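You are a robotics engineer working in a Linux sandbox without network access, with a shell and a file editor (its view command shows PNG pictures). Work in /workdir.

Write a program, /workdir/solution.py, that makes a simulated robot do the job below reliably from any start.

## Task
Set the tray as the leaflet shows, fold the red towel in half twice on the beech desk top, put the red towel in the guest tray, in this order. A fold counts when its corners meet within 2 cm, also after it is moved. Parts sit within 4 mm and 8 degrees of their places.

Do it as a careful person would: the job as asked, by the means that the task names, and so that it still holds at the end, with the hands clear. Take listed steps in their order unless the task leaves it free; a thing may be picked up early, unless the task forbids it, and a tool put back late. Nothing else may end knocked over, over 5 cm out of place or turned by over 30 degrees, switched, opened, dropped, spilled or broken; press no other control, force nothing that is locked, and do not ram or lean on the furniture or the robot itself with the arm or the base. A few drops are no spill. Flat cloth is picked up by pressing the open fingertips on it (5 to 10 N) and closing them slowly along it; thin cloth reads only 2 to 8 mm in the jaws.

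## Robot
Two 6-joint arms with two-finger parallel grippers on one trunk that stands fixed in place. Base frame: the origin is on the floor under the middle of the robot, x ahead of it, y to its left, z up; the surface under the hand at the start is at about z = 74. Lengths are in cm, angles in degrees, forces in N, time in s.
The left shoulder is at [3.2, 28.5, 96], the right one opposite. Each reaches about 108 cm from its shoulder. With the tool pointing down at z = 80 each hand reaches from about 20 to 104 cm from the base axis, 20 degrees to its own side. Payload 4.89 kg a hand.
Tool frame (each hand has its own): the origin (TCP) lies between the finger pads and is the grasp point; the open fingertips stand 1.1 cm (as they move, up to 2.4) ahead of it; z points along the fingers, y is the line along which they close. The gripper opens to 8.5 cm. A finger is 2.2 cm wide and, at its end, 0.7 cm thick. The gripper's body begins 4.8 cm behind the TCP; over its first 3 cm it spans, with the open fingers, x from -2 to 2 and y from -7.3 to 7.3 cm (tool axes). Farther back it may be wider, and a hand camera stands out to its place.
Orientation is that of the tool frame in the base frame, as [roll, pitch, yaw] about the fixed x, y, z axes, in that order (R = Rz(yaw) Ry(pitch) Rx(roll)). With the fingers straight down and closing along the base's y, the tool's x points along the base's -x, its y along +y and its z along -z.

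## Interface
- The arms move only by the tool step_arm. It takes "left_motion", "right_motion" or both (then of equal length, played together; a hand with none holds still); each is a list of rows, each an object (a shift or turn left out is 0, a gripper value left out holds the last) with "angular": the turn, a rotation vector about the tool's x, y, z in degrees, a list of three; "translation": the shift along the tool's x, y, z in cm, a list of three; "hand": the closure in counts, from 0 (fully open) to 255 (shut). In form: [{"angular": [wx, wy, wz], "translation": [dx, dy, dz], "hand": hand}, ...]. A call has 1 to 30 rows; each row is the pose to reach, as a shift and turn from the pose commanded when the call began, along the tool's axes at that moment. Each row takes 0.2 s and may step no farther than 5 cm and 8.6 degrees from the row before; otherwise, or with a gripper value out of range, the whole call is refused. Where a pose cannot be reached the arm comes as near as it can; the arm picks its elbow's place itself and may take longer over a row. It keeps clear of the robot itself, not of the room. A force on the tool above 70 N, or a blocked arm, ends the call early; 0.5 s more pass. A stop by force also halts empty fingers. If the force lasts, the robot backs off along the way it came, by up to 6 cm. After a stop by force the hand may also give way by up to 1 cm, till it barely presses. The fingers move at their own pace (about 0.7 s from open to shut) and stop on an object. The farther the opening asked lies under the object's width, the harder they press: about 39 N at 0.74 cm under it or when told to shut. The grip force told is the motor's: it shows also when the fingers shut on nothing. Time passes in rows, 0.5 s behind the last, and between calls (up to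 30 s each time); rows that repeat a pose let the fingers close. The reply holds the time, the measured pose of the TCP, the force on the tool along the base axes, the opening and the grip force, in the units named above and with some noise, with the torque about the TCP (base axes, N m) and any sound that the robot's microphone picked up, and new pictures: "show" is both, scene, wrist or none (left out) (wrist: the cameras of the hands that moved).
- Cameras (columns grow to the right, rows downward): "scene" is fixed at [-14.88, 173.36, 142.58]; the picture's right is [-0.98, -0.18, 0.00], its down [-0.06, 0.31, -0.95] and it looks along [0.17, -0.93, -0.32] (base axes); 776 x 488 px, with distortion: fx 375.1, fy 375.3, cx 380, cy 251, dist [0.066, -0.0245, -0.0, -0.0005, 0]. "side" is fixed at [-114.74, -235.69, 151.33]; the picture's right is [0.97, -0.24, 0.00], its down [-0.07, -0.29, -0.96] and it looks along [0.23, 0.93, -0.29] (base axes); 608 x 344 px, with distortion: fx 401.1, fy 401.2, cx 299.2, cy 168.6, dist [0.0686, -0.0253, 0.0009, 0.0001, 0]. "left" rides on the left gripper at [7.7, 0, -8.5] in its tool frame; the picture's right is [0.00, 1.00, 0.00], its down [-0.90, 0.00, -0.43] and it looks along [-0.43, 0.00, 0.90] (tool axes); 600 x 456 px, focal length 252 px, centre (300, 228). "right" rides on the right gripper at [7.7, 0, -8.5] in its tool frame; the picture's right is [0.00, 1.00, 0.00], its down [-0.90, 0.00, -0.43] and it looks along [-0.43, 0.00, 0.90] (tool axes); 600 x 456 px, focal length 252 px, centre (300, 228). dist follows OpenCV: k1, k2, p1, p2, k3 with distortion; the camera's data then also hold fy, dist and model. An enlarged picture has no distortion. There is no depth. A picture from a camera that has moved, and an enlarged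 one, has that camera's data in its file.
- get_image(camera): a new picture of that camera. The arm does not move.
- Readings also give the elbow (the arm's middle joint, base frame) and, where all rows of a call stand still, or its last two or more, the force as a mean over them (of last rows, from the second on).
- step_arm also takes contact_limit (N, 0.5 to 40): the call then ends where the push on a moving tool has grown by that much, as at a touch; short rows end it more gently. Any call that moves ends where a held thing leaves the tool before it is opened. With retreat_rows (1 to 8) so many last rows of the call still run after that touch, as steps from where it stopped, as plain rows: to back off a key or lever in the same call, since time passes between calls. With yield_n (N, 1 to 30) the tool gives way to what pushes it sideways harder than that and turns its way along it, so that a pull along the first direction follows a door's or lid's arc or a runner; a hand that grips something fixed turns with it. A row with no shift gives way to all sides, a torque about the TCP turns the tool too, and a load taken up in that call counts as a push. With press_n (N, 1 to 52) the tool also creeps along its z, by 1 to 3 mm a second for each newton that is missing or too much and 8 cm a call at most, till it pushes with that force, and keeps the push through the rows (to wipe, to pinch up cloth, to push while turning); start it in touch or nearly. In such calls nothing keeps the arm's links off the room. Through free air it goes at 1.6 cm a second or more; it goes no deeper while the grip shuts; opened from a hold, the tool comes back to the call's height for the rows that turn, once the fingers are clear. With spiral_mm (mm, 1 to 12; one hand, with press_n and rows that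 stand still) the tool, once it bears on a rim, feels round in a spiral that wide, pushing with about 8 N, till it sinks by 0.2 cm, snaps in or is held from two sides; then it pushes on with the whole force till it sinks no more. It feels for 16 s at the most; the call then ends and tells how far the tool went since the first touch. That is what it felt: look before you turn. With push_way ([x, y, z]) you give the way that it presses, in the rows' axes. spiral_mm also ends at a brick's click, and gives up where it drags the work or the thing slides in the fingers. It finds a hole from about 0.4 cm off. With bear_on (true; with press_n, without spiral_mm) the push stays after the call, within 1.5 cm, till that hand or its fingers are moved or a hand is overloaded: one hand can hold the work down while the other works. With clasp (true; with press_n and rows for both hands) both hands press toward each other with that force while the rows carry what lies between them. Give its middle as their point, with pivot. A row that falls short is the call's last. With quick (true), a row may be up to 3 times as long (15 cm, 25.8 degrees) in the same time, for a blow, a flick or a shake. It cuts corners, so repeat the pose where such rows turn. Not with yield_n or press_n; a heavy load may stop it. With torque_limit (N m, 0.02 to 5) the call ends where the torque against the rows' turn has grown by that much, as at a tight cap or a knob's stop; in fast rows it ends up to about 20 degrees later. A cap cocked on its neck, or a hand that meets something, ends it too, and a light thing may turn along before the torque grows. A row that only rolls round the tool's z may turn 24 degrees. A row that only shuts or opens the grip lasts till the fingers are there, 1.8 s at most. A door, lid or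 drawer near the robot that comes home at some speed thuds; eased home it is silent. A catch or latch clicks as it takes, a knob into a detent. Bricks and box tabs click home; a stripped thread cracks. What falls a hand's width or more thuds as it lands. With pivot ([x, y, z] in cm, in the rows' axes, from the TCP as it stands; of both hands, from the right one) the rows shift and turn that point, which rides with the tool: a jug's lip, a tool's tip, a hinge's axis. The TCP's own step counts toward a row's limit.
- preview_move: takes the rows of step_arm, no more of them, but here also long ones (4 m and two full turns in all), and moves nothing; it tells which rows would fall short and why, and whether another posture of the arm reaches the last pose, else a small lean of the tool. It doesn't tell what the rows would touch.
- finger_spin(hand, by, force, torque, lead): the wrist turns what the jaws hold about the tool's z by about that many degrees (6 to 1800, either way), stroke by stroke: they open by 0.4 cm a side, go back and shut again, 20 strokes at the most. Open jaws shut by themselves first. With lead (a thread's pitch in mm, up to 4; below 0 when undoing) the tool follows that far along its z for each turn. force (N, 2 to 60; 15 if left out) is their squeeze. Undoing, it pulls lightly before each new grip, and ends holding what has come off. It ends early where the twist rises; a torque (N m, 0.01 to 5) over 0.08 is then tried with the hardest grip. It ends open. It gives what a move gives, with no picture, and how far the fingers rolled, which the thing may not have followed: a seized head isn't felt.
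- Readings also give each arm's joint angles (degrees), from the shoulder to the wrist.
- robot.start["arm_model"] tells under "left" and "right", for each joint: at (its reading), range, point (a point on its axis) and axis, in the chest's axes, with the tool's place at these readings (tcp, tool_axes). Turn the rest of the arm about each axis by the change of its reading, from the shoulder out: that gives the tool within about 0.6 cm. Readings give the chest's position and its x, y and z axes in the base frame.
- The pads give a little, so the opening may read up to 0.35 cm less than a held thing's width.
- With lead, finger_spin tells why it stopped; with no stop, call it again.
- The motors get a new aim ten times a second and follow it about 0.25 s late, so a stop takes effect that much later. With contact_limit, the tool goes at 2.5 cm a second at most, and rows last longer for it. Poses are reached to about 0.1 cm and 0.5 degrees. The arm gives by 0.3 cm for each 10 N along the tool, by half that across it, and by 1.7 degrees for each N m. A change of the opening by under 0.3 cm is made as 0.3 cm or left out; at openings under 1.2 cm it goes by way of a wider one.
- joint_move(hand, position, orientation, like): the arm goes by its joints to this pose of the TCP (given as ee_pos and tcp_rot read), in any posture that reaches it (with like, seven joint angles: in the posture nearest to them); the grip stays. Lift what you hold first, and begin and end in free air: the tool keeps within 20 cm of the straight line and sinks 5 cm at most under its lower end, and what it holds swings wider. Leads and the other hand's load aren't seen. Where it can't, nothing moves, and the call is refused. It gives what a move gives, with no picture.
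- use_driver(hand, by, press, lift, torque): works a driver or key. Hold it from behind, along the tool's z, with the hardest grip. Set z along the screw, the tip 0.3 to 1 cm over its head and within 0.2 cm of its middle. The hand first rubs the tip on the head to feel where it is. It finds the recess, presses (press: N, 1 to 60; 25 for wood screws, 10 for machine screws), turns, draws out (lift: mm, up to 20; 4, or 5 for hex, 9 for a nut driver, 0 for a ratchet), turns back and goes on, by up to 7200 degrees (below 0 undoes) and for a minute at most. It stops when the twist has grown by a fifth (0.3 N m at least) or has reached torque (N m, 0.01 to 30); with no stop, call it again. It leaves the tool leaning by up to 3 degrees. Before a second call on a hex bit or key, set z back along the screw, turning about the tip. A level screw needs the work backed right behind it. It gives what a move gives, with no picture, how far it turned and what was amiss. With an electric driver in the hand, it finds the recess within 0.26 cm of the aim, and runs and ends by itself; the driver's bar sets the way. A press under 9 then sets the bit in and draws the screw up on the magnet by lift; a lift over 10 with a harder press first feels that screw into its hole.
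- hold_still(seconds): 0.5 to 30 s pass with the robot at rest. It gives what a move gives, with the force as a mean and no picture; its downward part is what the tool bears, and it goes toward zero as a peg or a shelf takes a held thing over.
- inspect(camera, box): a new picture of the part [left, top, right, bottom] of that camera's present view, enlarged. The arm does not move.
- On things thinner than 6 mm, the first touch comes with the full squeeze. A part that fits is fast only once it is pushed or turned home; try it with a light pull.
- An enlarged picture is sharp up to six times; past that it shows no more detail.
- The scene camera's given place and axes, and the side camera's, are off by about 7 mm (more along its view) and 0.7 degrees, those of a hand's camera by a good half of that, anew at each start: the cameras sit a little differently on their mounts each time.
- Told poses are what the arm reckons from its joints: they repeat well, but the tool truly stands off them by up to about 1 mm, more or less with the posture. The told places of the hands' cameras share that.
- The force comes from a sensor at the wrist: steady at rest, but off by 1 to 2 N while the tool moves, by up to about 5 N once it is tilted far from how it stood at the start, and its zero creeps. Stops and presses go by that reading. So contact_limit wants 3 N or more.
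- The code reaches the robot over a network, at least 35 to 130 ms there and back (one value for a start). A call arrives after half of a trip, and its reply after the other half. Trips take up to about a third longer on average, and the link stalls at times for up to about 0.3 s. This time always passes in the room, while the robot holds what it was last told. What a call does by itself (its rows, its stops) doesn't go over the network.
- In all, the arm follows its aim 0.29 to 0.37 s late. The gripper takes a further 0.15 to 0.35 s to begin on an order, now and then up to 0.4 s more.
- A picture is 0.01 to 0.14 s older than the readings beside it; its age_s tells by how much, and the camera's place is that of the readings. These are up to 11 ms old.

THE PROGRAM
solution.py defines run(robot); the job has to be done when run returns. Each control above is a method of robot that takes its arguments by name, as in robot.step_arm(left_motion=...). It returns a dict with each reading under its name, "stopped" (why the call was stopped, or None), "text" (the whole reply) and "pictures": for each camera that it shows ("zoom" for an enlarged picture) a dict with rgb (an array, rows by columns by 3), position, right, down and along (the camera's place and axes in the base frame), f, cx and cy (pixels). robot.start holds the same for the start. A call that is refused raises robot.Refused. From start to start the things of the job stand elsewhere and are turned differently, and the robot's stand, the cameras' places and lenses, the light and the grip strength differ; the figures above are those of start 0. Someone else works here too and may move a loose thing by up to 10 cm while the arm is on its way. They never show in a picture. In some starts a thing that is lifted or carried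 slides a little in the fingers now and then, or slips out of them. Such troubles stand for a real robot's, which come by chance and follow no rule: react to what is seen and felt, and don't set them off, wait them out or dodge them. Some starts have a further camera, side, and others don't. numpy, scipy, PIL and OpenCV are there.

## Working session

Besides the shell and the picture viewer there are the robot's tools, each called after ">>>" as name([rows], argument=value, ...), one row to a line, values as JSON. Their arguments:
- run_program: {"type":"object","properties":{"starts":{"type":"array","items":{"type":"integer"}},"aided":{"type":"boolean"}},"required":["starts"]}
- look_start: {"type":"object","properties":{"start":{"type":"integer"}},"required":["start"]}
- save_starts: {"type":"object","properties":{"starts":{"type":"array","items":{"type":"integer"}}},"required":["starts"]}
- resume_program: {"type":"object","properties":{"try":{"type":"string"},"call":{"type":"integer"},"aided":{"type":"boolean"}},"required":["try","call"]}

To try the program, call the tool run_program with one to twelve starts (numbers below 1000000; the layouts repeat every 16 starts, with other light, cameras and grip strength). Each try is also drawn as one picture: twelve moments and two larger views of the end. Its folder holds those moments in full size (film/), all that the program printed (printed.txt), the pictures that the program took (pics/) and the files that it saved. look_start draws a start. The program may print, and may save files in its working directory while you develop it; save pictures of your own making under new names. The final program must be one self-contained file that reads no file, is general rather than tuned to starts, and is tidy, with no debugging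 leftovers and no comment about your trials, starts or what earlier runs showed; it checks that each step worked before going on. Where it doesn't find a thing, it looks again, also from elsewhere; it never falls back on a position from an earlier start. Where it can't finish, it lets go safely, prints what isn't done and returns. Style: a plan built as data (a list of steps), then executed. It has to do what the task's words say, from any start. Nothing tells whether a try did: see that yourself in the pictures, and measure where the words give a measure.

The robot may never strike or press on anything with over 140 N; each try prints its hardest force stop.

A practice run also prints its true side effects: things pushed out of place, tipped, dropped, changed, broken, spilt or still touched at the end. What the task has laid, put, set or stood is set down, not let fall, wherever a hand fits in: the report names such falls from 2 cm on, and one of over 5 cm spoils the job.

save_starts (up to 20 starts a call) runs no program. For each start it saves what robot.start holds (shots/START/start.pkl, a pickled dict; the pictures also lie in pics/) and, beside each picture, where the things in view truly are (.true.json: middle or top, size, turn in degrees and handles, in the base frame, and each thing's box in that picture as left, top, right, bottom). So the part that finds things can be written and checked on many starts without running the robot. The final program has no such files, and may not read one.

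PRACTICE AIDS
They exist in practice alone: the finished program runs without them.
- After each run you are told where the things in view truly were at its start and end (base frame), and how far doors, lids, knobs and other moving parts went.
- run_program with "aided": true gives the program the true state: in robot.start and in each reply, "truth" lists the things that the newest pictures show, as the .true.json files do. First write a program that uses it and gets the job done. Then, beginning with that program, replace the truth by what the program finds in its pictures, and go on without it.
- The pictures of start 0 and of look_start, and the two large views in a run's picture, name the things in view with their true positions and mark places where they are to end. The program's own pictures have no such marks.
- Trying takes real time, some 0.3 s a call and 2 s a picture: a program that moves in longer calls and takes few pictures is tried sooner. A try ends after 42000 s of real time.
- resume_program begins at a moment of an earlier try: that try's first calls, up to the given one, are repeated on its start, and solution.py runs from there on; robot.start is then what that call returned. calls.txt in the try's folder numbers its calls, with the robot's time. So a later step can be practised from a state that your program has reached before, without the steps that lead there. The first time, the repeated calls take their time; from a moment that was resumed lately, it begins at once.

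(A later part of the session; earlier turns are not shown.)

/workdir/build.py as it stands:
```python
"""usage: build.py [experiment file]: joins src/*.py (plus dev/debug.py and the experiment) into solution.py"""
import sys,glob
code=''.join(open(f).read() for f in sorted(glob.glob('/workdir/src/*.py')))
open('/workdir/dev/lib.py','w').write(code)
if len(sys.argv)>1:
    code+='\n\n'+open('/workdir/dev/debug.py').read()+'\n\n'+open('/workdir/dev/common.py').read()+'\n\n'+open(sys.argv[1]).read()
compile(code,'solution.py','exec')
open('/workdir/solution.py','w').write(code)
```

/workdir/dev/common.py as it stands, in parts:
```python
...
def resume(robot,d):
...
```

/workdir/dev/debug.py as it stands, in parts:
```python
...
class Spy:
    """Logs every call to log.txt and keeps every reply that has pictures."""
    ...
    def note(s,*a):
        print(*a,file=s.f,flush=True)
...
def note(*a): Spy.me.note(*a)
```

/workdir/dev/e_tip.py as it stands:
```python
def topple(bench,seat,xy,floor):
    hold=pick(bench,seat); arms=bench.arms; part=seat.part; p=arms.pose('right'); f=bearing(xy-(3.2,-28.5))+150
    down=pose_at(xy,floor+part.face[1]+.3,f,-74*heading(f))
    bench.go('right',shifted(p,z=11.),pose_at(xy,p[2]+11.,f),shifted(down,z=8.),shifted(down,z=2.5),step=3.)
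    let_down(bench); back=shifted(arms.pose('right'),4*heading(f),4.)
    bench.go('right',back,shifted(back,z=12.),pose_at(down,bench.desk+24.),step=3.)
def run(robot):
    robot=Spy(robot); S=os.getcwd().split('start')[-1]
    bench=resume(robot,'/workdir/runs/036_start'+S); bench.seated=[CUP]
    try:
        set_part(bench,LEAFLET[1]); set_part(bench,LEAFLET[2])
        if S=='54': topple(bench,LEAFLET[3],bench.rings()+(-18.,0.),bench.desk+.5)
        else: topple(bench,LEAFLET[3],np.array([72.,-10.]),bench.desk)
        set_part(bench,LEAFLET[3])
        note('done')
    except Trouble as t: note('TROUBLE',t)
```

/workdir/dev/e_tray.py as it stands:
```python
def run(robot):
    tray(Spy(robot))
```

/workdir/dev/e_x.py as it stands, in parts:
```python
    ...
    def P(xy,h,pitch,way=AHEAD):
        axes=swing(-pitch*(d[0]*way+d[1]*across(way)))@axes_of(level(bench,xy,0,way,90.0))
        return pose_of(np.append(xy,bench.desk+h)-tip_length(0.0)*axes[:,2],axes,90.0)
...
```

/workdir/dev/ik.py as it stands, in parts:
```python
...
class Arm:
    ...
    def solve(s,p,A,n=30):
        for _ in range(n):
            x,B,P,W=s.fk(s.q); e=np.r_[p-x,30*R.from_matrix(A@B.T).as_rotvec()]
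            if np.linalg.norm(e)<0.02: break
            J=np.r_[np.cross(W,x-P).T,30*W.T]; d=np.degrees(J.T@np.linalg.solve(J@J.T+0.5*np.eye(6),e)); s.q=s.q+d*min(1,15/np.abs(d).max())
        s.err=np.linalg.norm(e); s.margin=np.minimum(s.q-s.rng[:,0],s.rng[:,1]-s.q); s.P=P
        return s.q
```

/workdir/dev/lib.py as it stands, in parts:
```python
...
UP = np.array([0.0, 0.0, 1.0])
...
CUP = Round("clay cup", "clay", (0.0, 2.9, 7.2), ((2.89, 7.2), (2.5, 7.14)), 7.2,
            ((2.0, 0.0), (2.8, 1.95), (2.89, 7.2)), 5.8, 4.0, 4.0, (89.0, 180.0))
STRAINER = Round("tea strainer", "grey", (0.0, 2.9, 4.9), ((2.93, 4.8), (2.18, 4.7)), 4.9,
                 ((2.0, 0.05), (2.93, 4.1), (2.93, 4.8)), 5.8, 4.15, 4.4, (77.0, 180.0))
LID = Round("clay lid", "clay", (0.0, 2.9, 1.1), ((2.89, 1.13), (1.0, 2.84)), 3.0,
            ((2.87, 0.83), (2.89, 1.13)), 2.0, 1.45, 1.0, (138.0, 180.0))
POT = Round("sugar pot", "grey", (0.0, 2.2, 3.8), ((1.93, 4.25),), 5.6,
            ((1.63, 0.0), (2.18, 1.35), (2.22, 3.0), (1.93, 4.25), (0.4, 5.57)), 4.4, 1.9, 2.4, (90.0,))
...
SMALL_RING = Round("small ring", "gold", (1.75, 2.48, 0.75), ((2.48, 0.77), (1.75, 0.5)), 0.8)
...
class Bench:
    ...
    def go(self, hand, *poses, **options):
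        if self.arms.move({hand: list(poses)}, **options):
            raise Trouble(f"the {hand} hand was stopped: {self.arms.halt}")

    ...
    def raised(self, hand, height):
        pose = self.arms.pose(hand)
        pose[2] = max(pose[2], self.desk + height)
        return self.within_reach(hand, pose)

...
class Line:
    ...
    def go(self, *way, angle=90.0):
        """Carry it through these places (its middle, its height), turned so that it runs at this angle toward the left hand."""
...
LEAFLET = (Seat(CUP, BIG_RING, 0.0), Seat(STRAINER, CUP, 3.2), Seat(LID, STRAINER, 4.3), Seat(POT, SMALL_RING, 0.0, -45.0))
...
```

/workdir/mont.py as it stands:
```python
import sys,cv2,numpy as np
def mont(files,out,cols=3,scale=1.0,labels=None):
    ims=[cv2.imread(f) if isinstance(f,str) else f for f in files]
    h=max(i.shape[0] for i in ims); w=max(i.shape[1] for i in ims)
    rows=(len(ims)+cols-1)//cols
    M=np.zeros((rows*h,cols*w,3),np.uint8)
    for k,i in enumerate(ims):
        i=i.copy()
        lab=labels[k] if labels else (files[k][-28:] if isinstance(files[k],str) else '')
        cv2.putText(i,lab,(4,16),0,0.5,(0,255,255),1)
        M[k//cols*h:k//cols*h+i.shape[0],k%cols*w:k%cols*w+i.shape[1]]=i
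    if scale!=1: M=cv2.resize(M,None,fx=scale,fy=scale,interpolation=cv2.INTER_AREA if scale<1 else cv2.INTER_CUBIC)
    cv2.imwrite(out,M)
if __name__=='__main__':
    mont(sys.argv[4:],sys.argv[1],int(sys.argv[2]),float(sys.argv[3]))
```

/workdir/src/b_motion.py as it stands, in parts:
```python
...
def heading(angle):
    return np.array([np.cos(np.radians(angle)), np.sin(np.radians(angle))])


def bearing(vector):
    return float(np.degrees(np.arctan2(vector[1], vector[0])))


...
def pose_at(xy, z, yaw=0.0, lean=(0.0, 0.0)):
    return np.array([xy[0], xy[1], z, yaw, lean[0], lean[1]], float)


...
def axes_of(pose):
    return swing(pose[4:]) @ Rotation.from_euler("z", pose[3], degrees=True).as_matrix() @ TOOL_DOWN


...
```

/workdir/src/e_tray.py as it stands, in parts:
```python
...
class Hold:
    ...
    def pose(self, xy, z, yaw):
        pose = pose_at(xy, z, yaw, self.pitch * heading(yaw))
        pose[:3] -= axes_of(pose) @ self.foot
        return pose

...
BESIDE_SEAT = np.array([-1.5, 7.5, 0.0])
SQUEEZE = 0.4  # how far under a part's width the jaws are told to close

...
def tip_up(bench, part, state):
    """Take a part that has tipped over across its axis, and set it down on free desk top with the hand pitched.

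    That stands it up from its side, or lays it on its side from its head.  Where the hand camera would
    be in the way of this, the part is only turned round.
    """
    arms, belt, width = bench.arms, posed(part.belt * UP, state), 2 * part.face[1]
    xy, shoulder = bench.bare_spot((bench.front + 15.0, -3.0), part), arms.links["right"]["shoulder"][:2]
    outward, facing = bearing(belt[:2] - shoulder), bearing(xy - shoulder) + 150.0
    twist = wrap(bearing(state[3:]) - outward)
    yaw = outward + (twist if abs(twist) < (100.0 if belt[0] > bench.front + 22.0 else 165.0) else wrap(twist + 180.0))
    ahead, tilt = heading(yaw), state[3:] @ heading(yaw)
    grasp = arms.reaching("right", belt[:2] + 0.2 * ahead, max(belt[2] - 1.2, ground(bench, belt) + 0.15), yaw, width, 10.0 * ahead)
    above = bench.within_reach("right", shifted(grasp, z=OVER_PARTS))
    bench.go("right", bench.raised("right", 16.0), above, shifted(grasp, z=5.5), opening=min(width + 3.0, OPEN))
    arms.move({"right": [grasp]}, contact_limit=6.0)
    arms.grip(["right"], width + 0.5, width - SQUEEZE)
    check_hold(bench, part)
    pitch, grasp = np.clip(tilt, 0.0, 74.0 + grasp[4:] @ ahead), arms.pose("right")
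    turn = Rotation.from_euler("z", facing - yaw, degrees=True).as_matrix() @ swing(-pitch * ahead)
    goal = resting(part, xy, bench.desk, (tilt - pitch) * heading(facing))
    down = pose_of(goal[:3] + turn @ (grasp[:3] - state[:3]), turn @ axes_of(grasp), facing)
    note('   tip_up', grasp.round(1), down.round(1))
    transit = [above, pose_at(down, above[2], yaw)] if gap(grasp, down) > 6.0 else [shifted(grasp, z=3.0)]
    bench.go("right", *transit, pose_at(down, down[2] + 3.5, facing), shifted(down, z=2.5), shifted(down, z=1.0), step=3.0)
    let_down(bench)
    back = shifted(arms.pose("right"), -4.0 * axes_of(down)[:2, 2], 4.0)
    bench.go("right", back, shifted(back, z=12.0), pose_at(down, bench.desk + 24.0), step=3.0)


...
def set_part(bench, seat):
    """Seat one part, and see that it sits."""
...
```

```bash
cd /workdir; for d in runs/042_start60 runs/043_start54; do grep -v "^#\|towel \[\[\|held\|between" $d/log.txt | cut -c1-150; grep "left the tool\|TEXT" $d/log.txt | cut -c1-200; grep -o " o[0-9.]* g[1-9][0-9]*" $d/log.txt | sort | uniq -c | tr '\n' ' '; cat $d/printed.txt; echo; done
```

```text
   sight tea strainer [90.68 -7.36 74.04] was [90.76 -7.41 74.04] share 0.81 score 0.93
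   search tea strainer grey [88.75 -7.5  74.04] score 0.65
   lies [ 89.59  -6.18  78.84 180.     0.  ] score 1.22
   tip_up [89.4 -6.2 76.3 -0.1 10.  -0. ] [ 70.7   0.2  77.3 182.4  74.    3.2]
   search tea strainer grey [65.5   1.75 74.04] score 0.96
   lies [65.62  1.63 74.04  0.    0.  ] score 1.42
   sight tea strainer [65.64  1.59 74.04] was [65.62  1.63 74.04] share 0.88 score 0.96
   sight clay cup [ 92.1  -44.88  74.54] was [ 92.11 -44.86  74.54] share 0.47 score 0.73
   seat error [ 0.02  0.    0.    0.1   0.   -0.1 ]
   seated? tea strainer [0.01 0.06 0.   0.   0.  ] 0.74 [0.01 0.07 0.02 0.24 0.18] 0.76
   sight clay lid [ 72.04 -10.75  74.04] was [ 72.15 -10.76  74.04] share 0.86 score 0.99
   sight tea strainer [ 92.08 -44.86  77.74] was [ 92.11 -44.83  77.74] share 0.82 score 0.84
   seat error [-0.02 -0.02 -0.09  0.1   0.   -0.1 ]
   seated? clay lid [-0.08  0.05  0.    0.    0.  ] 0.80 [-0.11  0.05  0.05 -0.24  0.15] 0.84
   sight sugar pot [ 64.05 -23.5   74.04] was [ 64.06 -23.46  74.04] share 0.80 score 0.79
TROUBLE the right hand was stopped: stopped in row 23 (right hand): the arm was blocked (forearm on something outside); the commanded pose is now the 
#6 9s step_arm t=77.9 | r12 [90.44, -22.32, 87.24] [179.7, 5.2, -179.8] F[1.1, 0.5, 0.8] o5.42 g0 show=wrist STOP stopped in row 6 (right hand): the held thing left the tool; the comma
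#15 27s step_arm t=101.1 | r23 [70.55, 0.14, 79.45] [179.6, -72.2, 2.6] F[3.8, 1.3, 0.6] o5.77 g19  STOP stopped in row 23 (right hand): the arm was blocked (forearm on someth TEXT the right forearm l
#16 30s step_arm t=103.4 | r19 [69.37, 0.31, 79.62] [180.0, -72.5, 2.4] F[4.2, 0.8, 1.4] o5.77 g19 contact_limit=3.5 STOP stopped in row 5 (right hand): the arm was blocked (forearm on somethi TEXT th
#17 31s step_arm t=105.4 | r2 [69.35, 0.31, 79.64] [180.0, -72.5, 2.3] F[3.8, 1.3, 1.7] o7.60 g0  TEXT hardest press of base, trunk or arm so far: 77 N / stops so far: 2
#18 32s step_arm t=106.9 | r4 [69.32, 0.31, 91.0] [179.9, -72.4, 2.4] F[3.9, 1.4, 0.4] o8.49 g0  TEXT hardest press of base, trunk or arm so far: 77 N / stops so far: 2
#19 36s step_arm t=113.2 | r28 [69.35, 0.28, 104.0] [179.9, -0.1, 180.0] F[-0.3, 0.4, 0.3] o8.49 g0 show=wrist TEXT hardest press of base, trunk or arm so far: 77 N / stops so far: 2
#20 37s step_arm t=114.9 | r4 [68.54, -6.3, 93.02] [179.9, -0.1, 180.0] F[0.7, 0.8, 1.4] o8.49 g0 show=wrist TEXT hardest press of base, trunk or arm so far: 77 N / stops so far: 2
#21 38s step_arm t=116.6 | r5 [68.45, 9.74, 93.01] [180.0, -0.1, -179.9] F[0.4, 0.1, 0.8] o8.49 g0 show=wrist TEXT hardest press of base, trunk or arm so far: 77 N / stops so far: 2
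#22 40s step_arm t=118.7 | r5 [65.62, 1.6, 84.79] [179.9, -0.1, 180.0] F[0.8, 0.2, 0.8] o8.49 g0 show=wrist TEXT hardest press of base, trunk or arm so far: 77 N / stops so far: 2
#23 41s step_arm t=119.9 | r2 [65.63, 1.6, 84.81] [179.9, -0.1, 180.0] F[0.5, 0.1, 0.9] o8.49 g0  TEXT hardest press of base, trunk or arm so far: 77 N / stops so far: 2
#24 43s step_arm t=122.5 | r2 [65.64, 1.58, 80.19] [179.9, -0.1, 180.0] F[0.1, 0.2, 1.0] o8.49 g0 contact_limit=6.0 show=wrist TEXT hardest press of base, trunk or arm so far: 77 N / stops so far: 2
#25 44s step_arm t=124.0 | r2 [65.63, 1.58, 80.21] [-179.7, 0.2, -180.0] F[-0.2, 1.2, 0.9] o5.80 g19  TEXT hardest press of base, trunk or arm so far: 77 N / stops so far: 2
#26 45s step_arm t=125.4 | r3 [65.64, 1.56, 84.96] [-179.7, 0.2, -180.0] F[-0.2, 1.0, 0.2] o5.80 g19  TEXT hardest press of base, trunk or arm so far: 77 N / stops so far: 2
#27 49s step_arm t=129.5 | r17 [90.59, -37.39, 89.43] [-180.0, 0.0, -179.9] F[0.6, 1.2, 0.1] o5.77 g18 show=wrist TEXT hardest press of base, trunk or arm so far: 77 N / stops so far: 2
#28 51s step_arm t=131.4 | r5 [92.07, -44.86, 88.84] [-180.0, 0.0, -179.9] F[0.3, 1.1, 0.8] o5.77 g19 show=wrist TEXT hardest press of base, trunk or arm so far: 77 N / stops so far: 2
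#29 53s step_arm t=133.9 | r1 [92.1, -44.85, 84.77] [-180.0, 0.0, -179.9] F[0.2, 0.5, 0.9] o5.77 g18 contact_limit=4.0 TEXT hardest press of base, trunk or arm so far: 77 N / stops so far: 2
#30 54s step_arm t=135.7 | r7 [92.14, -44.88, 83.91] [-179.9, 0.0, -179.9] F[0.2, 0.4, 1.8] o5.77 g19 contact_limit=3.5 STOP stopped in row 6 (right hand): the force on the tool changed by as muc TEXT
#31 56s step_arm t=137.6 | r2 [92.13, -44.88, 83.91] [-179.9, 0.0, -179.9] F[0.3, 0.3, 1.2] o7.60 g0  TEXT hardest press of base, trunk or arm so far: 77 N / stops so far: 2
#32 57s step_arm t=138.9 | r3 [92.1, -44.89, 87.16] [-179.9, 0.0, -179.9] F[-0.1, 0.0, 0.2] o7.60 g0 show=wrist TEXT hardest press of base, trunk or arm so far: 77 N / stops so far: 2
#33 59s step_arm t=141.9 | r11 [72.18, -10.66, 85.32] [-179.9, 0.0, -179.9] F[0.7, 0.3, 1.1] o8.49 g0 show=wrist TEXT hardest press of base, trunk or arm so far: 77 N / stops so far: 2
#34 59s step_arm t=143.1 | r2 [72.1, -10.73, 85.28] [-179.9, 0.0, 179.6] F[0.6, 0.4, 0.4] o4.99 g0  TEXT hardest press of base, trunk or arm so far: 77 N / stops so far: 2
#35 61s step_arm t=146.8 | r2 [72.13, -10.71, 77.94] [-179.9, 0.0, 179.6] F[0.1, 1.0, 0.4] o4.99 g0 contact_limit=6.0 show=wrist TEXT hardest press of base, trunk or arm so far: 77 N / stops so far: 2
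#36 63s step_arm t=148.5 | r2 [72.13, -10.71, 77.94] [-179.9, 0.1, -179.9] F[0.2, 1.6, 0.7] o1.95 g17  TEXT hardest press of base, trunk or arm so far: 77 N / stops so far: 2
#37 64s step_arm t=150.1 | r4 [72.09, -10.74, 86.36] [-179.9, 0.0, -179.9] F[0.7, 0.2, -0.1] o1.95 g18  TEXT hardest press of base, trunk or arm so far: 77 N / stops so far: 2
#38 67s step_arm t=153.2 | r12 [90.69, -37.37, 87.94] [-179.9, 0.0, -179.9] F[0.1, 1.0, 0.3] o1.95 g18 show=wrist TEXT hardest press of base, trunk or arm so far: 77 N / stops so far: 2
#39 69s step_arm t=155.1 | r5 [92.14, -44.91, 87.36] [-179.9, 0.0, -179.9] F[0.1, 0.6, 0.4] o1.95 g18 show=wrist TEXT hardest press of base, trunk or arm so far: 77 N / stops so far: 2
#40 73s step_arm t=157.7 | r10 [92.15, -44.88, 85.85] [-179.9, 0.0, -179.9] F[0.4, 0.1, 0.6] o1.95 g18 contact_limit=3.5 STOP stopped in row 10 (right hand): the force on the tool changed by as mu TEX
#41 74s step_arm t=159.4 | r2 [92.14, -44.88, 85.85] [180.0, 0.0, -179.9] F[0.5, 0.5, 0.2] o3.84 g0  TEXT hardest press of base, trunk or arm so far: 77 N / stops so far: 2
#42 75s step_arm t=160.8 | r3 [92.17, -44.89, 89.88] [-179.9, 0.1, -179.9] F[0.4, 0.3, 0.4] o3.84 g0 show=wrist TEXT hardest press of base, trunk or arm so far: 77 N / stops so far: 2
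#43 77s step_arm t=163.6 | r10 [64.1, -23.28, 85.17] [179.7, -0.2, 129.8] F[0.3, 0.0, 0.6] o8.53 g0 show=wrist TEXT hardest press of base, trunk or arm so far: 77 N / stops so far: 2
#44 78s step_arm t=164.7 | r2 [64.12, -23.42, 85.17] [179.7, -0.2, 129.8] F[0.6, 0.5, 0.8] o7.44 g0  TEXT hardest press of base, trunk or arm so far: 77 N / stops so far: 2
#45 80s step_arm t=168.2 | r2 [64.08, -23.47, 78.2] [179.7, -0.2, 129.8] F[-0.1, 0.7, 0.7] o7.44 g0 contact_limit=6.0 show=wrist TEXT hardest press of base, trunk or arm so far: 77 N / stops so far: 2
#46 81s step_arm t=170.2 | r2 [64.18, -23.44, 78.19] [179.7, -0.2, 129.8] F[-0.1, -0.1, 0.8] o4.31 g18  TEXT hardest press of base, trunk or arm so far: 77 N / stops so far: 2
#47 86s step_arm t=175.6 | r23 [69.31, -14.55, 89.17] [179.8, 0.2, -88.8] F[0.8, 0.2, -0.6] o4.31 g18  TEXT hardest press of base, trunk or arm so far: 77 N / stops so far: 2
#48 90s step_arm t=180.8 | r23 [71.95, -10.01, 81.37] [-179.4, -73.7, -15.6] F[3.5, 1.1, 1.4] o4.31 g19  STOP stopped in row 23 (right hand): the arm was blocked (forearm on someth TEXT the right fore
      1  o1.95 g17       4  o1.95 g18       2  o4.31 g18       1  o4.31 g19       4  o5.77 g18       4  o5.77 g19       1  o5.80 g18       3  o5.80 g19 once more: the right hand was stopped: stopped in row 6 (right hand): the held thing left the tool; the commanded pose is now the measured one
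once more: the right hand was stopped: stopped in row 23 (right hand): the arm was blocked (forearm on something outside); the commanded pose is now the measured one

   sight tea strainer [89.32 -5.01 74.02] was [89.29 -4.94 74.02] share 0.90 score 0.97
   search tea strainer grey [89.5  -8.75 74.02] score 0.71
   lies [ 89.54  -6.57  75.95 -13.37  75.83] score 1.02
   tip_up [ 90.3 -11.   77.9 100.   -1.8   9.8] [ 76.4  -3.   78.8 178.7  67.   -1.6]
   search tea strainer grey [71.25 11.   74.02] score 0.80
   lies [ 71.43  12.44  78.82 180.     0.  ] score 1.52
   tip_up [71.3 12.4 76.3 -0.   9.9 -0. ] [ 75.4  -3.   77.3 178.7  74.1  -1.7]
   search tea strainer grey [73.75 -2.75 74.02] score 0.73
   lies [ 71.74  -2.21  75.95 -77.     0.  ] score 1.02
   tip_up [ 76.2  -2.2  77.9 180.1 -10.    0. ] [ 76.4  -3.   78.8 178.8  67.   -1.5]
   search tea strainer grey [75.5  -0.75 74.02] score 0.75
   lies [ 73.5   -0.59  75.95 -75.83 -13.37] score 1.03
   tip_up [ 77.8   0.2  77.9 189.9  -9.9  -1.6] [ 76.4  -3.   78.7 178.7  67.   -1.4]
   search tea strainer grey [77.25 -3.   74.02] score 0.97
   lies [77.37 -3.06 74.02  0.    0.  ] score 1.45
   sight tea strainer [77.36 -3.1  74.02] was [77.37 -3.06 74.02] share 0.91 score 0.97
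   sight clay cup [ 97.1  -45.14  74.52] was [ 97.12 -45.16  74.52] share 0.54 score 0.65
   seat error [ 0.01  0.04 -0.05  0.1   0.2  -0.09]
   seated? tea strainer [ 0.02 -0.03  0.    0.    0.  ] 0.73 [-0.1  -0.    0.12 -0.6   0.45] 0.79
   sight clay lid [ 69.18 -18.08  74.02] was [ 69.21 -18.06  74.02] share 0.85 score 1.00
   sight tea strainer [ 97.13 -45.22  77.72] was [ 97.12 -45.18  77.72] share 0.78 score 0.93
   seat error [ 0.01 -0.02 -0.1  -0.09  0.1   0.08]
   seated? clay lid [-0.07 -0.09  0.    0.    0.  ] 0.63 [-0.24 -0.07  0.2   0.32  0.34] 0.75
   sight sugar pot [ 79.17 -23.65  74.02] was [ 79.16 -23.65  74.02] share 0.84 score 0.75
TROUBLE the right hand was stopped: stopped in row 21 (right hand): the arm was blocked (forearm on something outside); the commanded pose is now the 
#5 7s step_arm t=74.8 | r3 [89.04, -5.02, 85.04] [-179.6, 4.9, -179.5] F[0.5, 0.1, -0.6] o5.40 g0  STOP stopped in row 3 (right hand): the held thing left the tool; the comma
#13 19s step_arm t=93.6 | r30 [76.37, -2.99, 85.94] [-179.9, -0.2, -67.0] F[0.4, -0.2, 0.1] o5.36 g0  STOP stopped in row 11 (right hand): the held thing left the tool; the comm
#34 57s step_arm t=149.1 | r13 [76.35, -2.99, 82.1] [-179.9, -9.9, -1.3] F[0.4, -0.7, -0.2] o5.40 g0  STOP stopped in row 4 (right hand): the held thing left the tool; the comma
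#77 139s step_arm t=256.9 | r21 [78.97, -40.38, 82.33] [-179.8, -74.0, -39.1] F[-0.9, -0.5, -2.3] o4.33 g21  STOP stopped in row 21 (right hand): the arm was blocked (forearm on someth TEXT the right 
      5  o1.98 g21       2  o4.33 g21       1  o4.33 g22       1  o5.74 g16       3  o5.74 g20       1  o5.74 g21       3  o5.78 g16       2  o5.78 g17       1  o5.78 g19       1  o5.81 g16       2  o5.81 g20       2  o5.81 g21 once more: the right hand was stopped: stopped in row 3 (right hand): the held thing left the tool; the commanded pose is now the measured one
once more: the right hand was stopped: stopped in row 11 (right hand): the held thing left the tool; the commanded pose is now the measured one
once more: the right hand was stopped: stopped in row 4 (right hand): the held thing left the tool; the commanded pose is now the measured one
```

```bash
cd /workdir/dev && grep -h "#15 \|#48 " ../runs/042_start60/log.txt | cut -c150-600; grep -h "#77 " ../runs/043_start54/log.txt | cut -c150-600; python - <<'E'
from util import *
from ik import Arm
def show(tag,p,front):
    a=Arm('right')
    for s in np.linspace(0,1,12):
        q=pose_at(p,88+(p[2]-88)*s,p[3]*min(1,2*s),p[4:]*max(0,2*s-1)); a.solve(q[:3],axes_of(q),40)
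    print(tag,p.round(1),a.q.round(),a.P[2:].round(1).tolist(),'front',front)
L=lambda xy,z,f,l: pose_at(xy,z,f,-l*heading(f))
show('blocked',L((70.55,.14),79.45,182.6,72.2),57.3)
show('blocked',L((71.95,-10),81.37,164.4,73.7),57.3)
show('blocked',L((79,-40.4),82.3,141,74),62.3)
show('ok',L((75.4,-3),77.3,178.7,74.1),62.3)
show('ok',L((76.4,-3),78.8,178.7,67),62.3)
show('ok',L((62.2,-.2),77.14,171.4,74.1),57.3)
show('ok',L((69.3,-2.9),78.8,172,67),62.3)
for l in (50,55,60,65):
  for f in (178,150,120,-90,-60): show('try',L((72,-3),77.3,f,l),57.3)
E
```

```text
blocked (forearm on someth TEXT the right forearm leant on something, up to 49 N / stops so far: 1
 was blocked (forearm on someth TEXT the right forearm leant on something, up to 63 N / hardest press of base, trunk or arm so far: 77 N / stops so far: 3
 arm was blocked (forearm on someth TEXT the right forearm leant on something, up to 66 N / hardest press of base, trunk or arm so far: 37 N / stops so far: 1
blocked [ 70.6   0.1  79.4 182.6  72.1   3.3] [  31.   65.   92.  228.  117. -170.] [[38.6, -21.3, 113.7], [51.2, -13.5, 77.5], [44.6, -2.7, 77.4], [57.0, -0.5, 83.8]] front 57.3
blocked [ 72.  -10.   81.4 164.4  71.  -19.8] [  28.   63.   95.  226.  131. -165.] [[39.2, -23.6, 115.2], [52.2, -16.7, 78.9], [46.3, -5.5, 78.9], [58.8, -6.3, 85.4]] front 57.3
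blocked [ 79.  -40.4  82.3 141.   57.5 -46.6] [   3.   62.   96.  227.  130. -166.] [[43.4, -39.4, 116.0], [58.0, -38.6, 79.6], [57.3, -25.9, 79.6], [68.4, -31.8, 86.2]] front 62.3
ok [ 75.4  -3.   77.3 178.7  74.1  -1.7] [  28.   71.   85.  228.  118. -171.] [[41.1, -22.7, 110.2], [55.3, -15.1, 74.4], [49.4, -3.9, 74.4], [61.7, -2.7, 81.2]] front 62.3
ok [ 76.4  -3.   78.8 178.7  67.   -1.5] [  27.   65.   88.  217.  116. -168.] [[40.0, -23.9, 114.1], [56.0, -15.8, 79.2], [50.2, -4.5, 79.2], [63.3, -2.7, 84.3]] front 62.3
ok [ 62.2  -0.2  77.1 171.4  73.3 -11.1] [  40.   68.   96.  230.  136. -163.] [[35.7, -16.2, 112.1], [44.3, -9.0, 74.6], [36.1, 0.7, 74.6], [48.7, 1.8, 81.0]] front 57.3
ok [ 69.3  -2.9  78.8 172.   66.3  -9.3] [  33.   62.   95.  218.  127. -162.] [[37.3, -21.2, 115.8], [50.0, -13.1, 79.5], [43.1, -2.4, 79.5], [56.3, -1.1, 84.3]] front 62.3
try [ 72.   -3.   77.3 178.   50.   -1.7] [  27.   55.   97.  198.  112. -160.] [[36.7, -25.3, 120.2], [53.1, -16.8, 85.7], [47.3, -5.5, 85.6], [61.1, -2.6, 86.4]] front 57.3
try [ 72.   -3.   77.3 150.   43.3 -25. ] [  33.   57.   86.  171.  133. -129.] [[35.5, -22.1, 119.2], [55.5, -9.2, 88.1], [48.6, 1.5, 88.1], [62.6, 2.4, 86.4]] front 57.3
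try [ 72.   -3.   77.3 120.   25.  -43.3] [ 34.  60.  67. 122. 140. -83.] [[35.9, -20.7, 117.4], [61.7, -3.0, 93.8], [54.5, 7.4, 93.8], [66.6, 6.4, 86.4]] front 57.3
try [ 72.   -3.   77.3 -90.   -0.   50. ] [  6.  52.  90. 149.  40.  99.] [[39.2, -37.8, 122.3], [63.5, -35.2, 91.6], [62.1, -22.6, 91.6], [72.0, -13.9, 86.4]] front 57.3
try [ 72.   -3.   77.3 -60.  -25.   43.3] [ 7. 58. 66. 99. 45. 57.] [[41.5, -36.9, 118.8], [73.8, -32.8, 97.1], [72.3, -20.2, 97.1], [77.4, -12.4, 86.4]] front 57.3
try [ 72.   -3.   77.3 178.   55.   -1.9] [  28.   58.   96.  205.  114. -162.] [[37.4, -24.5, 118.6], [52.6, -16.5, 83.4], [46.6, -5.3, 83.4], [60.4, -2.6, 85.4]] front 57.3
try [ 72.   -3.   77.3 150.   47.6 -27.5] [  34.   59.   85.  177.  137. -131.] [[35.9, -21.1, 117.7], [54.9, -8.3, 85.9], [47.8, 2.2, 85.9], [61.9, 2.8, 85.4]] front 57.3
try [ 72.   -3.   77.3 120.   27.5 -47.6] [ 35.  61.  66. 120. 145. -81.] [[36.0, -19.9, 116.4], [61.3, -1.9, 92.5], [54.0, 8.4, 92.5], [66.2, 7.1, 85.4]] front 57.3
try [ 72.   -3.   77.3 -90.   -0.   55. ] [  5.  53.  90. 150.  35.  99.] [[39.9, -38.4, 121.4], [63.2, -36.3, 90.0], [62.1, -23.7, 90.0], [72.0, -14.6, 85.4]] front 57.3
try [ 72.   -3.   77.3 -60.  -27.5  47.6] [ 6. 59. 64. 94. 41. 53.] [[42.2, -37.3, 117.8], [74.7, -33.8, 96.2], [73.3, -21.1, 96.2], [77.8, -13.1, 85.5]] front 57.3
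try [ 72.   -3.   77.3 178.   60.   -2.1] [  29.   61.   95.  212.  116. -164.] [[38.2, -23.7, 116.9], [52.2, -16.1, 81.1], [46.2, -4.9, 81.1], [59.7, -2.6, 84.4]] front 57.3
try [ 72.   -3.   77.3 150.   52.  -30. ] [  35.   62.   84.  182.  142. -133.] [[36.4, -20.0, 115.9], [54.5, -7.5, 83.5], [47.2, 2.9, 83.4], [61.3, 3.2, 84.4]] front 57.3
try [ 72.   -3.   77.3 120.   30.  -52. ] [ 36.  63.  65. 117. 149. -78.] [[36.1, -19.1, 115.4], [61.1, -0.9, 91.2], [53.6, 9.4, 91.2], [65.8, 7.7, 84.4]] front 57.3
try [ 72.   -3.   77.3 -90.   -0.   60. ] [  4.  55.  90. 152.  30.  98.] [[40.7, -38.9, 120.4], [63.0, -37.3, 88.2], [62.1, -24.7, 88.2], [72.0, -15.3, 84.4]] front 57.3
try [ 72.   -3.   77.3 -60.  -30.   52. ] [ 6. 61. 62. 87. 38. 48.] [[42.9, -37.7, 116.6], [75.6, -34.6, 95.2], [74.4, -21.9, 95.2], [78.1, -13.7, 84.4]] front 57.3
try [ 72.   -3.   77.3 178.   65.   -2.3] [  29.   64.   94.  219.  118. -166.] [[38.9, -22.9, 115.0], [52.1, -15.7, 78.7], [45.9, -4.6, 78.7], [59.1, -2.5, 83.3]] front 57.3
try [ 72.   -3.   77.3 150.   56.3 -32.5] [  36.   65.   82.  189.  146. -137.] [[37.0, -19.0, 113.8], [54.3, -6.7, 80.9], [46.9, 3.6, 80.9], [60.8, 3.4, 83.3]] front 57.3
try [ 72.   -3.   77.3 120.   32.5 -56.3] [ 37.  65.  64. 114. 154. -74.] [[36.3, -18.4, 114.3], [60.9, 0.0, 90.0], [53.3, 10.2, 90.0], [65.6, 8.2, 83.3]] front 57.3
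try [ 72.   -3.   77.3 -90.   -0.   65. ] [  3.  57.  90. 154.  25.  97.] [[41.5, -39.3, 119.2], [62.8, -38.2, 86.3], [62.1, -25.5, 86.3], [72.0, -15.9, 83.3]] front 57.3
try [ 72.   -3.   77.3 -60.  -32.5  56.3] [ 5. 63. 59. 80. 35. 42.] [[43.7, -38.1, 115.2], [76.7, -35.3, 94.3], [75.6, -22.6, 94.3], [78.4, -14.2, 83.3]] front 57.3
```

```bash
cd /workdir && python - <<'E'
p='/workdir/src/e_tray.py'; s=open(p).read()
s=s.replace('SQUEEZE = 0.4','SQUEEZE = 0.8')
s=s.replace('bearing(xy - shoulder) + 150.0','bearing(xy - shoulder) + 135.0')
s=s.replace('belt[:2] + 0.2 * ahead','belt[:2] + 0.55 * ahead').replace('yaw, width, 10.0 * ahead)','yaw, width, 22.0 * ahead)')
s=s.replace('74.0 + grasp[4:] @ ahead','57.0 + grasp[4:] @ ahead')
open(p,'w').write(s)
p='/workdir/dev/e_tip.py'; s=open(p).read()
s=s.replace('+150','+120').replace('-74*heading(f)','-62*heading(f)').replace('floor+part.face[1]+.3','floor+part.face[1]+1.5')
open(p,'w').write(s)
E
python build.py dev/e_tip.py
```

```text
(no output)
```

>>> resume_program(try="036_start60", call=22, aided=true)

```text
start 60: the program ran to its end; ended at 136 s after 30 calls; force stops 0; side effects: none; picture: runs/044_start60/film.png
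truly, at the start (base frame, cm): clay cup middle [82.0, -17.1, 77.6], turned -37.0 degrees; tea strainer middle [90.6, -7.4, 76.4], turned -94.0 degrees; clay lid middle [72.0, -10.8, 75.5], turned 74.0 degrees; sugar pot middle [64.0, -23.6, 76.8], turned -155.0 degrees; red towel middle [78.2, 21.3, 76.1], its own corners [[72.0, 18.8, 74.1], [78.0, 11.3, 74.1], [82.8, 35.0, 74.1], [69.2, 23.8, 74.1]], 29% lying open; beech desk top top [87.8, -6.0, 74.0], turned -90.0 degrees; guest tray top [74.0, -40.5, 74.5], turned -90.0 degrees; guest tray middle [79.6, -40.5, 75.0], turned -90.0 degrees
truly, at the end (base frame, cm): clay cup middle [92.1, -44.9, 78.1], turned -37.0 degrees; tea strainer middle [92.1, -44.8, 80.1], turned -94.0 degrees; clay lid middle [92.1, -44.7, 83.4], turned 74.0 degrees; sugar pot middle [72.1, -9.9, 76.2], turned 45.0 degrees; red towel middle [78.2, 21.3, 76.1], its own corners [[72.0, 18.8, 74.1], [78.0, 11.3, 74.1], [82.8, 35.0, 74.1], [69.2, 23.8, 74.1]], 29% lying open; beech desk top top [87.8, -6.0, 74.0], turned -90.0 degrees; guest tray top [74.0, -40.5, 74.5], turned -90.0 degrees; guest tray middle [79.6, -40.5, 75.0], turned -90.0 degrees; guest tray leaflet middle [107.8, -6.1, 87.3], turned -90.0 degrees
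```

>>> resume_program(try="036_start54", call=22, aided=true)

```text
start 54: the program ran to its end; ended at 134 s after 30 calls; force stops 0; side effects: none; picture: runs/045_start54/film.png
truly, at the start (base frame, cm): clay cup middle [89.5, -15.3, 77.6], turned 175.0 degrees; tea strainer middle [89.2, -4.9, 76.4], turned 32.0 degrees; clay lid middle [69.2, -18.0, 75.5], turned -125.0 degrees; sugar pot middle [79.1, -23.5, 76.8], turned -153.0 degrees; red towel middle [81.5, 23.8, 75.7], its own corners [[74.1, 16.3, 74.1], [84.9, 15.6, 74.1], [86.3, 40.2, 74.1], [69.9, 29.2, 74.1]], 37% lying open; beech desk top top [92.8, -6.0, 74.0], turned -90.0 degrees; guest tray top [79.0, -40.5, 74.5], turned -90.0 degrees; guest tray middle [84.6, -40.5, 75.0], turned -90.0 degrees
truly, at the end (base frame, cm): clay cup middle [97.1, -45.1, 78.1], turned -154.0 degrees; tea strainer middle [97.2, -45.2, 80.1], turned 31.0 degrees; clay lid middle [97.3, -45.2, 83.4], turned -124.0 degrees; sugar pot middle [79.3, -40.9, 76.7], turned 21.0 degrees; red towel middle [81.5, 23.8, 75.7], its own corners [[74.1, 16.3, 74.1], [84.9, 15.6, 74.1], [86.3, 40.2, 74.1], [69.9, 29.2, 74.1]], 37% lying open; beech desk top top [92.8, -6.0, 74.0], turned -90.0 degrees; guest tray top [79.0, -40.5, 74.5], turned -90.0 degrees; guest tray middle [84.6, -40.5, 75.0], turned -90.0 degrees
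```

```bash
cd /workdir; for d in runs/044_start60 runs/045_start54; do grep -v "^#\|towel \[\[\|held\|between\|seat error" $d/log.txt | cut -c1-120; grep "left the tool\|blocked\|out of reach" $d/log.txt | cut -c1-200; echo; done
```

```text
   sight tea strainer [90.67 -7.37 74.04] was [90.76 -7.41 74.04] share 0.82 score 0.94
   sight clay cup [ 92.08 -44.85  74.54] was [ 92.11 -44.86  74.54] share 0.56 score 0.67
   seated? tea strainer [0.01 0.1  0.   0.   0.  ] 0.81 [-0.03  0.13  0.03 -0.15  0.43] 0.82
   sight clay lid [ 72.05 -10.77  74.04] was [ 72.15 -10.76  74.04] share 0.82 score 0.99
   sight tea strainer [ 92.1  -44.74  77.74] was [ 92.09 -44.75  77.74] share 0.76 score 0.83
   seated? clay lid [-0.03  0.12  0.    0.    0.  ] 0.82 [-0.05  0.12  0.03 -0.2   0.18] 0.82
   sight sugar pot [ 64.07 -23.5   74.04] was [ 64.06 -23.46  74.04] share 0.79 score 0.79
TROUBLE the right hand was stopped: it fell short
#30 58s step_arm t=136.1 | r27 [69.92, -7.97, 80.41] [179.7, -62.1, -44.9] F[3.4, 1.1, 2.7] o6.17 g0  TEXT right hand out of reach, approached as far as the arm can: row 2 (row 2: the arm would meet t

   sight tea strainer [89.32 -5.01 74.02] was [89.29 -4.94 74.02] share 0.90 score 0.97
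   sight clay cup [ 97.11 -45.17  74.52] was [ 97.12 -45.16  74.52] share 0.46 score 0.67
   seated? tea strainer [ 0.01 -0.1   0.    0.    0.  ] 0.75 [-0.03 -0.07  0.05 -0.06  0.54] 0.76
   sight clay lid [ 69.18 -18.1   74.02] was [ 69.21 -18.06  74.02] share 0.85 score 1.00
   sight tea strainer [ 97.17 -45.33  77.72] was [ 97.12 -45.27  77.72] share 0.77 score 0.94
   seated? clay lid [ 0.02 -0.    0.    0.    0.  ] 0.74 [-0.03  0.01  0.07  0.19  0.38] 0.72
   sight sugar pot [ 79.18 -23.63  74.02] was [ 79.16 -23.65  74.02] share 0.80 score 0.76
TROUBLE the right hand was stopped: it fell short
#30 63s step_arm t=134.4 | r24 [77.95, -37.36, 81.86] [179.7, -62.1, -68.4] F[-1.2, -0.2, -1.1] o6.19 g0  TEXT right hand out of reach, approached as far as the arm can: row 2 (row 2: the arm would me
```

```bash
cd /workdir && sed -i 's/bearing(xy - shoulder) + 135.0/bearing(xy - shoulder) + 140.0/' src/e_tray.py && cat > dev/e_tip2.py <<'E'
def run(robot):
    robot=Spy(robot); S=os.getcwd().split('start')[-1]
    bench=resume(robot,'/workdir/runs/036_start'+S); bench.seated=[CUP,STRAINER,LID]; arms=bench.arms
    for x,z in ((STRAINER,3.2),(LID,7.5)): bench.places[x]=bench.places[CUP]+z*UP
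    p=arms.pose('right'); bench.go('right',pose_at(p,p[2]+6,p[3],p[4:]*.6),pose_at(p,p[2]+14,p[3]))
    try:
        set_part(bench,LEAFLET[3])
        note('done')
    except Trouble as t: note('TROUBLE',t)
E
python build.py dev/e_tip2.py
```

```text
(no output)
```

>>> resume_program(try="044_start60", call=30, aided=true)

```text
start 60: the program ran to its end; ended at 117 s after 16 calls; force stops 0; side effects: none; picture: runs/046_start60/film.png
truly, at the start (base frame, cm): clay cup middle [82.0, -17.1, 77.6], turned -37.0 degrees; tea strainer middle [90.6, -7.4, 76.4], turned -94.0 degrees; clay lid middle [72.0, -10.8, 75.5], turned 74.0 degrees; sugar pot middle [64.0, -23.6, 76.8], turned -155.0 degrees; red towel middle [78.2, 21.3, 76.1], its own corners [[72.0, 18.8, 74.1], [78.0, 11.3, 74.1], [82.8, 35.0, 74.1], [69.2, 23.8, 74.1]], 29% lying open; beech desk top top [87.8, -6.0, 74.0], turned -90.0 degrees; guest tray top [74.0, -40.5, 74.5], turned -90.0 degrees; guest tray middle [79.6, -40.5, 75.0], turned -90.0 degrees
truly, at the end (base frame, cm): clay cup middle [92.1, -45.0, 78.1], turned -37.0 degrees; tea strainer middle [73.6, -32.8, 77.0], turned -82.0 degrees; clay lid middle [72.0, -10.8, 75.5], turned 74.0 degrees; sugar pot middle [92.1, -35.4, 77.3], turned -148.0 degrees; red towel middle [78.2, 21.3, 76.1], its own corners [[72.0, 18.8, 74.1], [78.0, 11.3, 74.1], [82.8, 35.0, 74.1], [69.2, 23.8, 74.1]], 29% lying open; beech desk top top [87.8, -6.0, 74.0], turned -90.0 degrees; guest tray top [74.0, -40.5, 74.5], turned -90.0 degrees; guest tray middle [79.6, -40.5, 75.0], turned -90.0 degrees; guest tray leaflet middle [107.8, -6.1, 87.3], turned -90.0 degrees
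```

>>> resume_program(try="045_start54", call=30, aided=true)

```text
start 54: the program crashed; ended at 84 s after 1 calls; force stops 0; side effects: gt strainer is still touched; picture: runs/047_start54/film.png
truly, at the start (base frame, cm): clay cup middle [89.5, -15.3, 77.6], turned 175.0 degrees; tea strainer middle [89.2, -4.9, 76.4], turned 32.0 degrees; clay lid middle [69.2, -18.0, 75.5], turned -125.0 degrees; sugar pot middle [79.1, -23.5, 76.8], turned -153.0 degrees; red towel middle [81.5, 23.8, 75.7], its own corners [[74.1, 16.3, 74.1], [84.9, 15.6, 74.1], [86.3, 40.2, 74.1], [69.9, 29.2, 74.1]], 37% lying open; beech desk top top [92.8, -6.0, 74.0], turned -90.0 degrees; guest tray top [79.0, -40.5, 74.5], turned -90.0 degrees; guest tray middle [84.6, -40.5, 75.0], turned -90.0 degrees
truly, at the end (base frame, cm): clay cup middle [97.1, -45.1, 78.1], turned -155.0 degrees; tea strainer middle [96.8, -45.1, 89.5], turned 31.0 degrees; clay lid middle [69.2, -18.0, 75.5], turned -125.0 degrees; sugar pot middle [79.1, -23.5, 76.8], turned -153.0 degrees; red towel middle [81.5, 23.8, 75.7], its own corners [[74.1, 16.3, 74.1], [84.9, 15.6, 74.1], [86.3, 40.2, 74.1], [69.9, 29.2, 74.1]], 37% lying open; beech desk top top [92.8, -6.0, 74.0], turned -90.0 degrees; guest tray top [79.0, -40.5, 74.5], turned -90.0 degrees; guest tray middle [84.6, -40.5, 75.0], turned -90.0 degrees
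Traceback (most recent call last):
  File "solution.py", line 1816, in run
    p=arms.pose('right'); bench.go('right',pose_at(p,p[2]+6,p[3],p[4:]*.6),pose_at(p,p[2]+14,p[3]))
                          ~~~~~~~~^^^^^^^^^^^^^^^^^^^^^^^^^^^^^^^^^^^^^^^^^^^^^^^^^^^^^^^^^^^^^^^^^
  File "solution.py", line 565, in go
    raise Trouble(f"the {hand} hand was stopped: {self.arms.halt}")
<run_path>.Trouble: the right hand was stopped: it fell short
```

```bash
cd /workdir; for d in runs/046_start60 runs/047_start54; do grep -v "^#\|towel \[\[\|held\|between\|seat error" $d/log.txt | cut -c1-120; grep "left the tool\|blocked\|out of reach" $d/log.txt | cut -c1-200; cat $d/printed.txt; echo; done
```

```text
   sight sugar pot [ 64.07 -23.51  74.04] was [ 64.06 -23.46  74.04] share 0.77 score 0.80
   sight small ring [ 92.08 -35.47  74.54] was [ 92.13 -35.49  74.54] share 0.72 score 0.52
   sight small ring [ 92.08 -35.44  74.54] was [ 92.08 -35.47  74.54] share 0.73 score 0.56
   seated? sugar pot [0.11 0.07 0.   0.   0.  ] 0.56 [ 0.16  0.07  0.09  1.45 -0.47] 0.64
done

#1 1s step_arm t=83.8 | r5 [96.79, -45.13, 93.14] [-179.9, 2.2, -180.0] F[0.2, -0.2, -0.7] o5.74 g33  TEXT right hand out of reach, approached as far as the arm can: row 3 (row 3: joint 3 at its end (
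Traceback (most recent call last):
  File "solution.py", line 1816, in run
    p=arms.pose('right'); bench.go('right',pose_at(p,p[2]+6,p[3],p[4:]*.6),pose_at(p,p[2]+14,p[3]))
                          ~~~~~~~~^^^^^^^^^^^^^^^^^^^^^^^^^^^^^^^^^^^^^^^^^^^^^^^^^^^^^^^^^^^^^^^^^
  File "solution.py", line 565, in go
    raise Trouble(f"the {hand} hand was stopped: {self.arms.halt}")
<run_path>.Trouble: the right hand was stopped: it fell short
```

```bash
cd /workdir && tail -1 runs/044_start60/calls.txt runs/045_start54/calls.txt runs/046_start60/calls.txt 2>/dev/null || for d in 044_start60 045_start54 046_start60; do tail -n1 runs/$d/calls.txt; done; cat > dev/e_tip2.py <<'E'
def run(robot):
    robot=Spy(robot); S=os.getcwd().split('start')[-1]
    bench=resume(robot,'/workdir/runs/036_start'+S); bench.seated=[CUP,STRAINER,LID]; arms=bench.arms; p=arms.pose('right')
    try:
        if np.linalg.norm(p[4:])>30:
            for x,z in ((STRAINER,3.2),(LID,7.5)): bench.places[x]=bench.places[CUP]+z*UP
            bench.go('right',pose_at(p,p[2]+6,p[3],p[4:]*.6),pose_at(p,p[2]+14,p[3]))
            set_part(bench,LEAFLET[3])
        else:
            bench.seated=[CUP,POT]; bench.places[POT]=bench.places[SMALL_RING]; bench.go('right',bench.raised('right',17.)); set_part(bench,LEAFLET[1])
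        note('done')
    except Trouble as t: note('TROUBLE',t)
E
python build.py dev/e_tip2.py
```

```text
52 136.1 s step_arm
52 134.4 s step_arm
46 117.0 s step_arm
```

>>> resume_program(try="044_start60", call=52, aided=true)

```text
start 60: the program ran to its end; ended at 220 s after 33 calls; force stops 0; side effects: none; picture: runs/048_start60/film.png
truly, at the start (base frame, cm): clay cup middle [82.0, -17.1, 77.6], turned -37.0 degrees; tea strainer middle [90.6, -7.4, 76.4], turned -94.0 degrees; clay lid middle [72.0, -10.8, 75.5], turned 74.0 degrees; sugar pot middle [64.0, -23.6, 76.8], turned -155.0 degrees; red towel middle [78.2, 21.3, 76.1], its own corners [[72.0, 18.8, 74.1], [78.0, 11.3, 74.1], [82.8, 35.0, 74.1], [69.2, 23.8, 74.1]], 29% lying open; beech desk top top [87.8, -6.0, 74.0], turned -90.0 degrees; guest tray top [74.0, -40.5, 74.5], turned -90.0 degrees; guest tray middle [79.6, -40.5, 75.0], turned -90.0 degrees
truly, at the end (base frame, cm): clay cup middle [92.1, -44.9, 78.1], turned -37.0 degrees; tea strainer middle [92.1, -44.8, 80.1], turned -94.0 degrees; clay lid middle [92.1, -44.7, 83.4], turned 77.0 degrees; sugar pot middle [92.0, -35.4, 77.3], turned -103.0 degrees; red towel middle [78.2, 21.3, 76.1], its own corners [[72.0, 18.8, 74.1], [78.0, 11.3, 74.1], [82.8, 35.0, 74.1], [69.2, 23.8, 74.1]], 29% lying open; beech desk top top [87.8, -6.0, 74.0], turned -90.0 degrees; guest tray top [74.0, -40.5, 74.5], turned -90.0 degrees; guest tray middle [79.6, -40.5, 75.0], turned -90.0 degrees; guest tray leaflet middle [107.8, -6.1, 87.3], turned -90.0 degrees
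once more: the sugar pot is not where it was
```

>>> resume_program(try="045_start54", call=52, aided=true)

```text
start 54: the program ran to its end; ended at 245 s after 44 calls; force stops 0; side effects: gt lid is still touched; picture: runs/049_start54/film.png
truly, at the start (base frame, cm): clay cup middle [89.5, -15.3, 77.6], turned 175.0 degrees; tea strainer middle [89.2, -4.9, 76.4], turned 32.0 degrees; clay lid middle [69.2, -18.0, 75.5], turned -125.0 degrees; sugar pot middle [79.1, -23.5, 76.8], turned -153.0 degrees; red towel middle [81.5, 23.8, 75.7], its own corners [[74.1, 16.3, 74.1], [84.9, 15.6, 74.1], [86.3, 40.2, 74.1], [69.9, 29.2, 74.1]], 37% lying open; beech desk top top [92.8, -6.0, 74.0], turned -90.0 degrees; guest tray top [79.0, -40.5, 74.5], turned -90.0 degrees; guest tray middle [84.6, -40.5, 75.0], turned -90.0 degrees
truly, at the end (base frame, cm): clay cup middle [96.6, -45.7, 78.1], turned -155.0 degrees; tea strainer middle [96.7, -45.9, 80.2], turned 30.0 degrees; clay lid middle [96.6, -46.0, 83.4], turned -125.0 degrees; sugar pot middle [78.9, -41.4, 76.7], turned 20.0 degrees; red towel middle [81.5, 23.8, 75.7], its own corners [[74.1, 16.3, 74.1], [84.9, 15.6, 74.1], [86.3, 40.2, 74.1], [69.9, 29.2, 74.1]], 37% lying open; beech desk top top [92.8, -6.0, 74.0], turned -90.0 degrees; guest tray top [78.6, -41.0, 74.5], turned -91.0 degrees; guest tray middle [84.2, -41.0, 75.0], turned -91.0 degrees; guest tray leaflet middle [109.4, 1.2, 87.3], turned -83.0 degrees
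once more: the sugar pot is not where it was
once more: the sugar pot is not in the jaws
once more: the sugar pot is not in the jaws
once more: the sugar pot is not in the jaws
once more: the sugar pot is not in the jaws
once more: the sugar pot is not in the jaws
once more: the sugar pot is not in the jaws
```

>>> resume_program(try="046_start60", call=46, aided=true)

```text
start 60: the program ran to its end; ended at 202 s after 37 calls; force stops 0; side effects: none; picture: runs/050_start60/film.png
truly, at the start (base frame, cm): clay cup middle [82.0, -17.1, 77.6], turned -37.0 degrees; tea strainer middle [90.6, -7.4, 76.4], turned -94.0 degrees; clay lid middle [72.0, -10.8, 75.5], turned 74.0 degrees; sugar pot middle [64.0, -23.6, 76.8], turned -155.0 degrees; red towel middle [78.2, 21.3, 76.1], its own corners [[72.0, 18.8, 74.1], [78.0, 11.3, 74.1], [82.8, 35.0, 74.1], [69.2, 23.8, 74.1]], 29% lying open; beech desk top top [87.8, -6.0, 74.0], turned -90.0 degrees; guest tray top [74.0, -40.5, 74.5], turned -90.0 degrees; guest tray middle [79.6, -40.5, 75.0], turned -90.0 degrees
truly, at the end (base frame, cm): clay cup middle [92.1, -44.8, 78.1], turned -37.0 degrees; tea strainer middle [92.0, -44.7, 80.1], turned 93.0 degrees; clay lid middle [72.0, -10.8, 75.5], turned 74.0 degrees; sugar pot middle [87.7, -16.2, 76.1], turned 31.0 degrees; red towel middle [78.2, 21.3, 76.1], its own corners [[72.0, 18.8, 74.1], [78.0, 11.3, 74.1], [82.8, 35.0, 74.1], [69.2, 23.8, 74.1]], 29% lying open; beech desk top top [87.8, -6.0, 74.0], turned -90.0 degrees; guest tray top [74.0, -40.3, 74.5], turned -91.0 degrees; guest tray middle [79.6, -40.3, 75.0], turned -91.0 degrees; guest tray leaflet middle [107.8, -6.1, 87.3], turned -90.0 degrees
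once more: the tea strainer is not where it was
```

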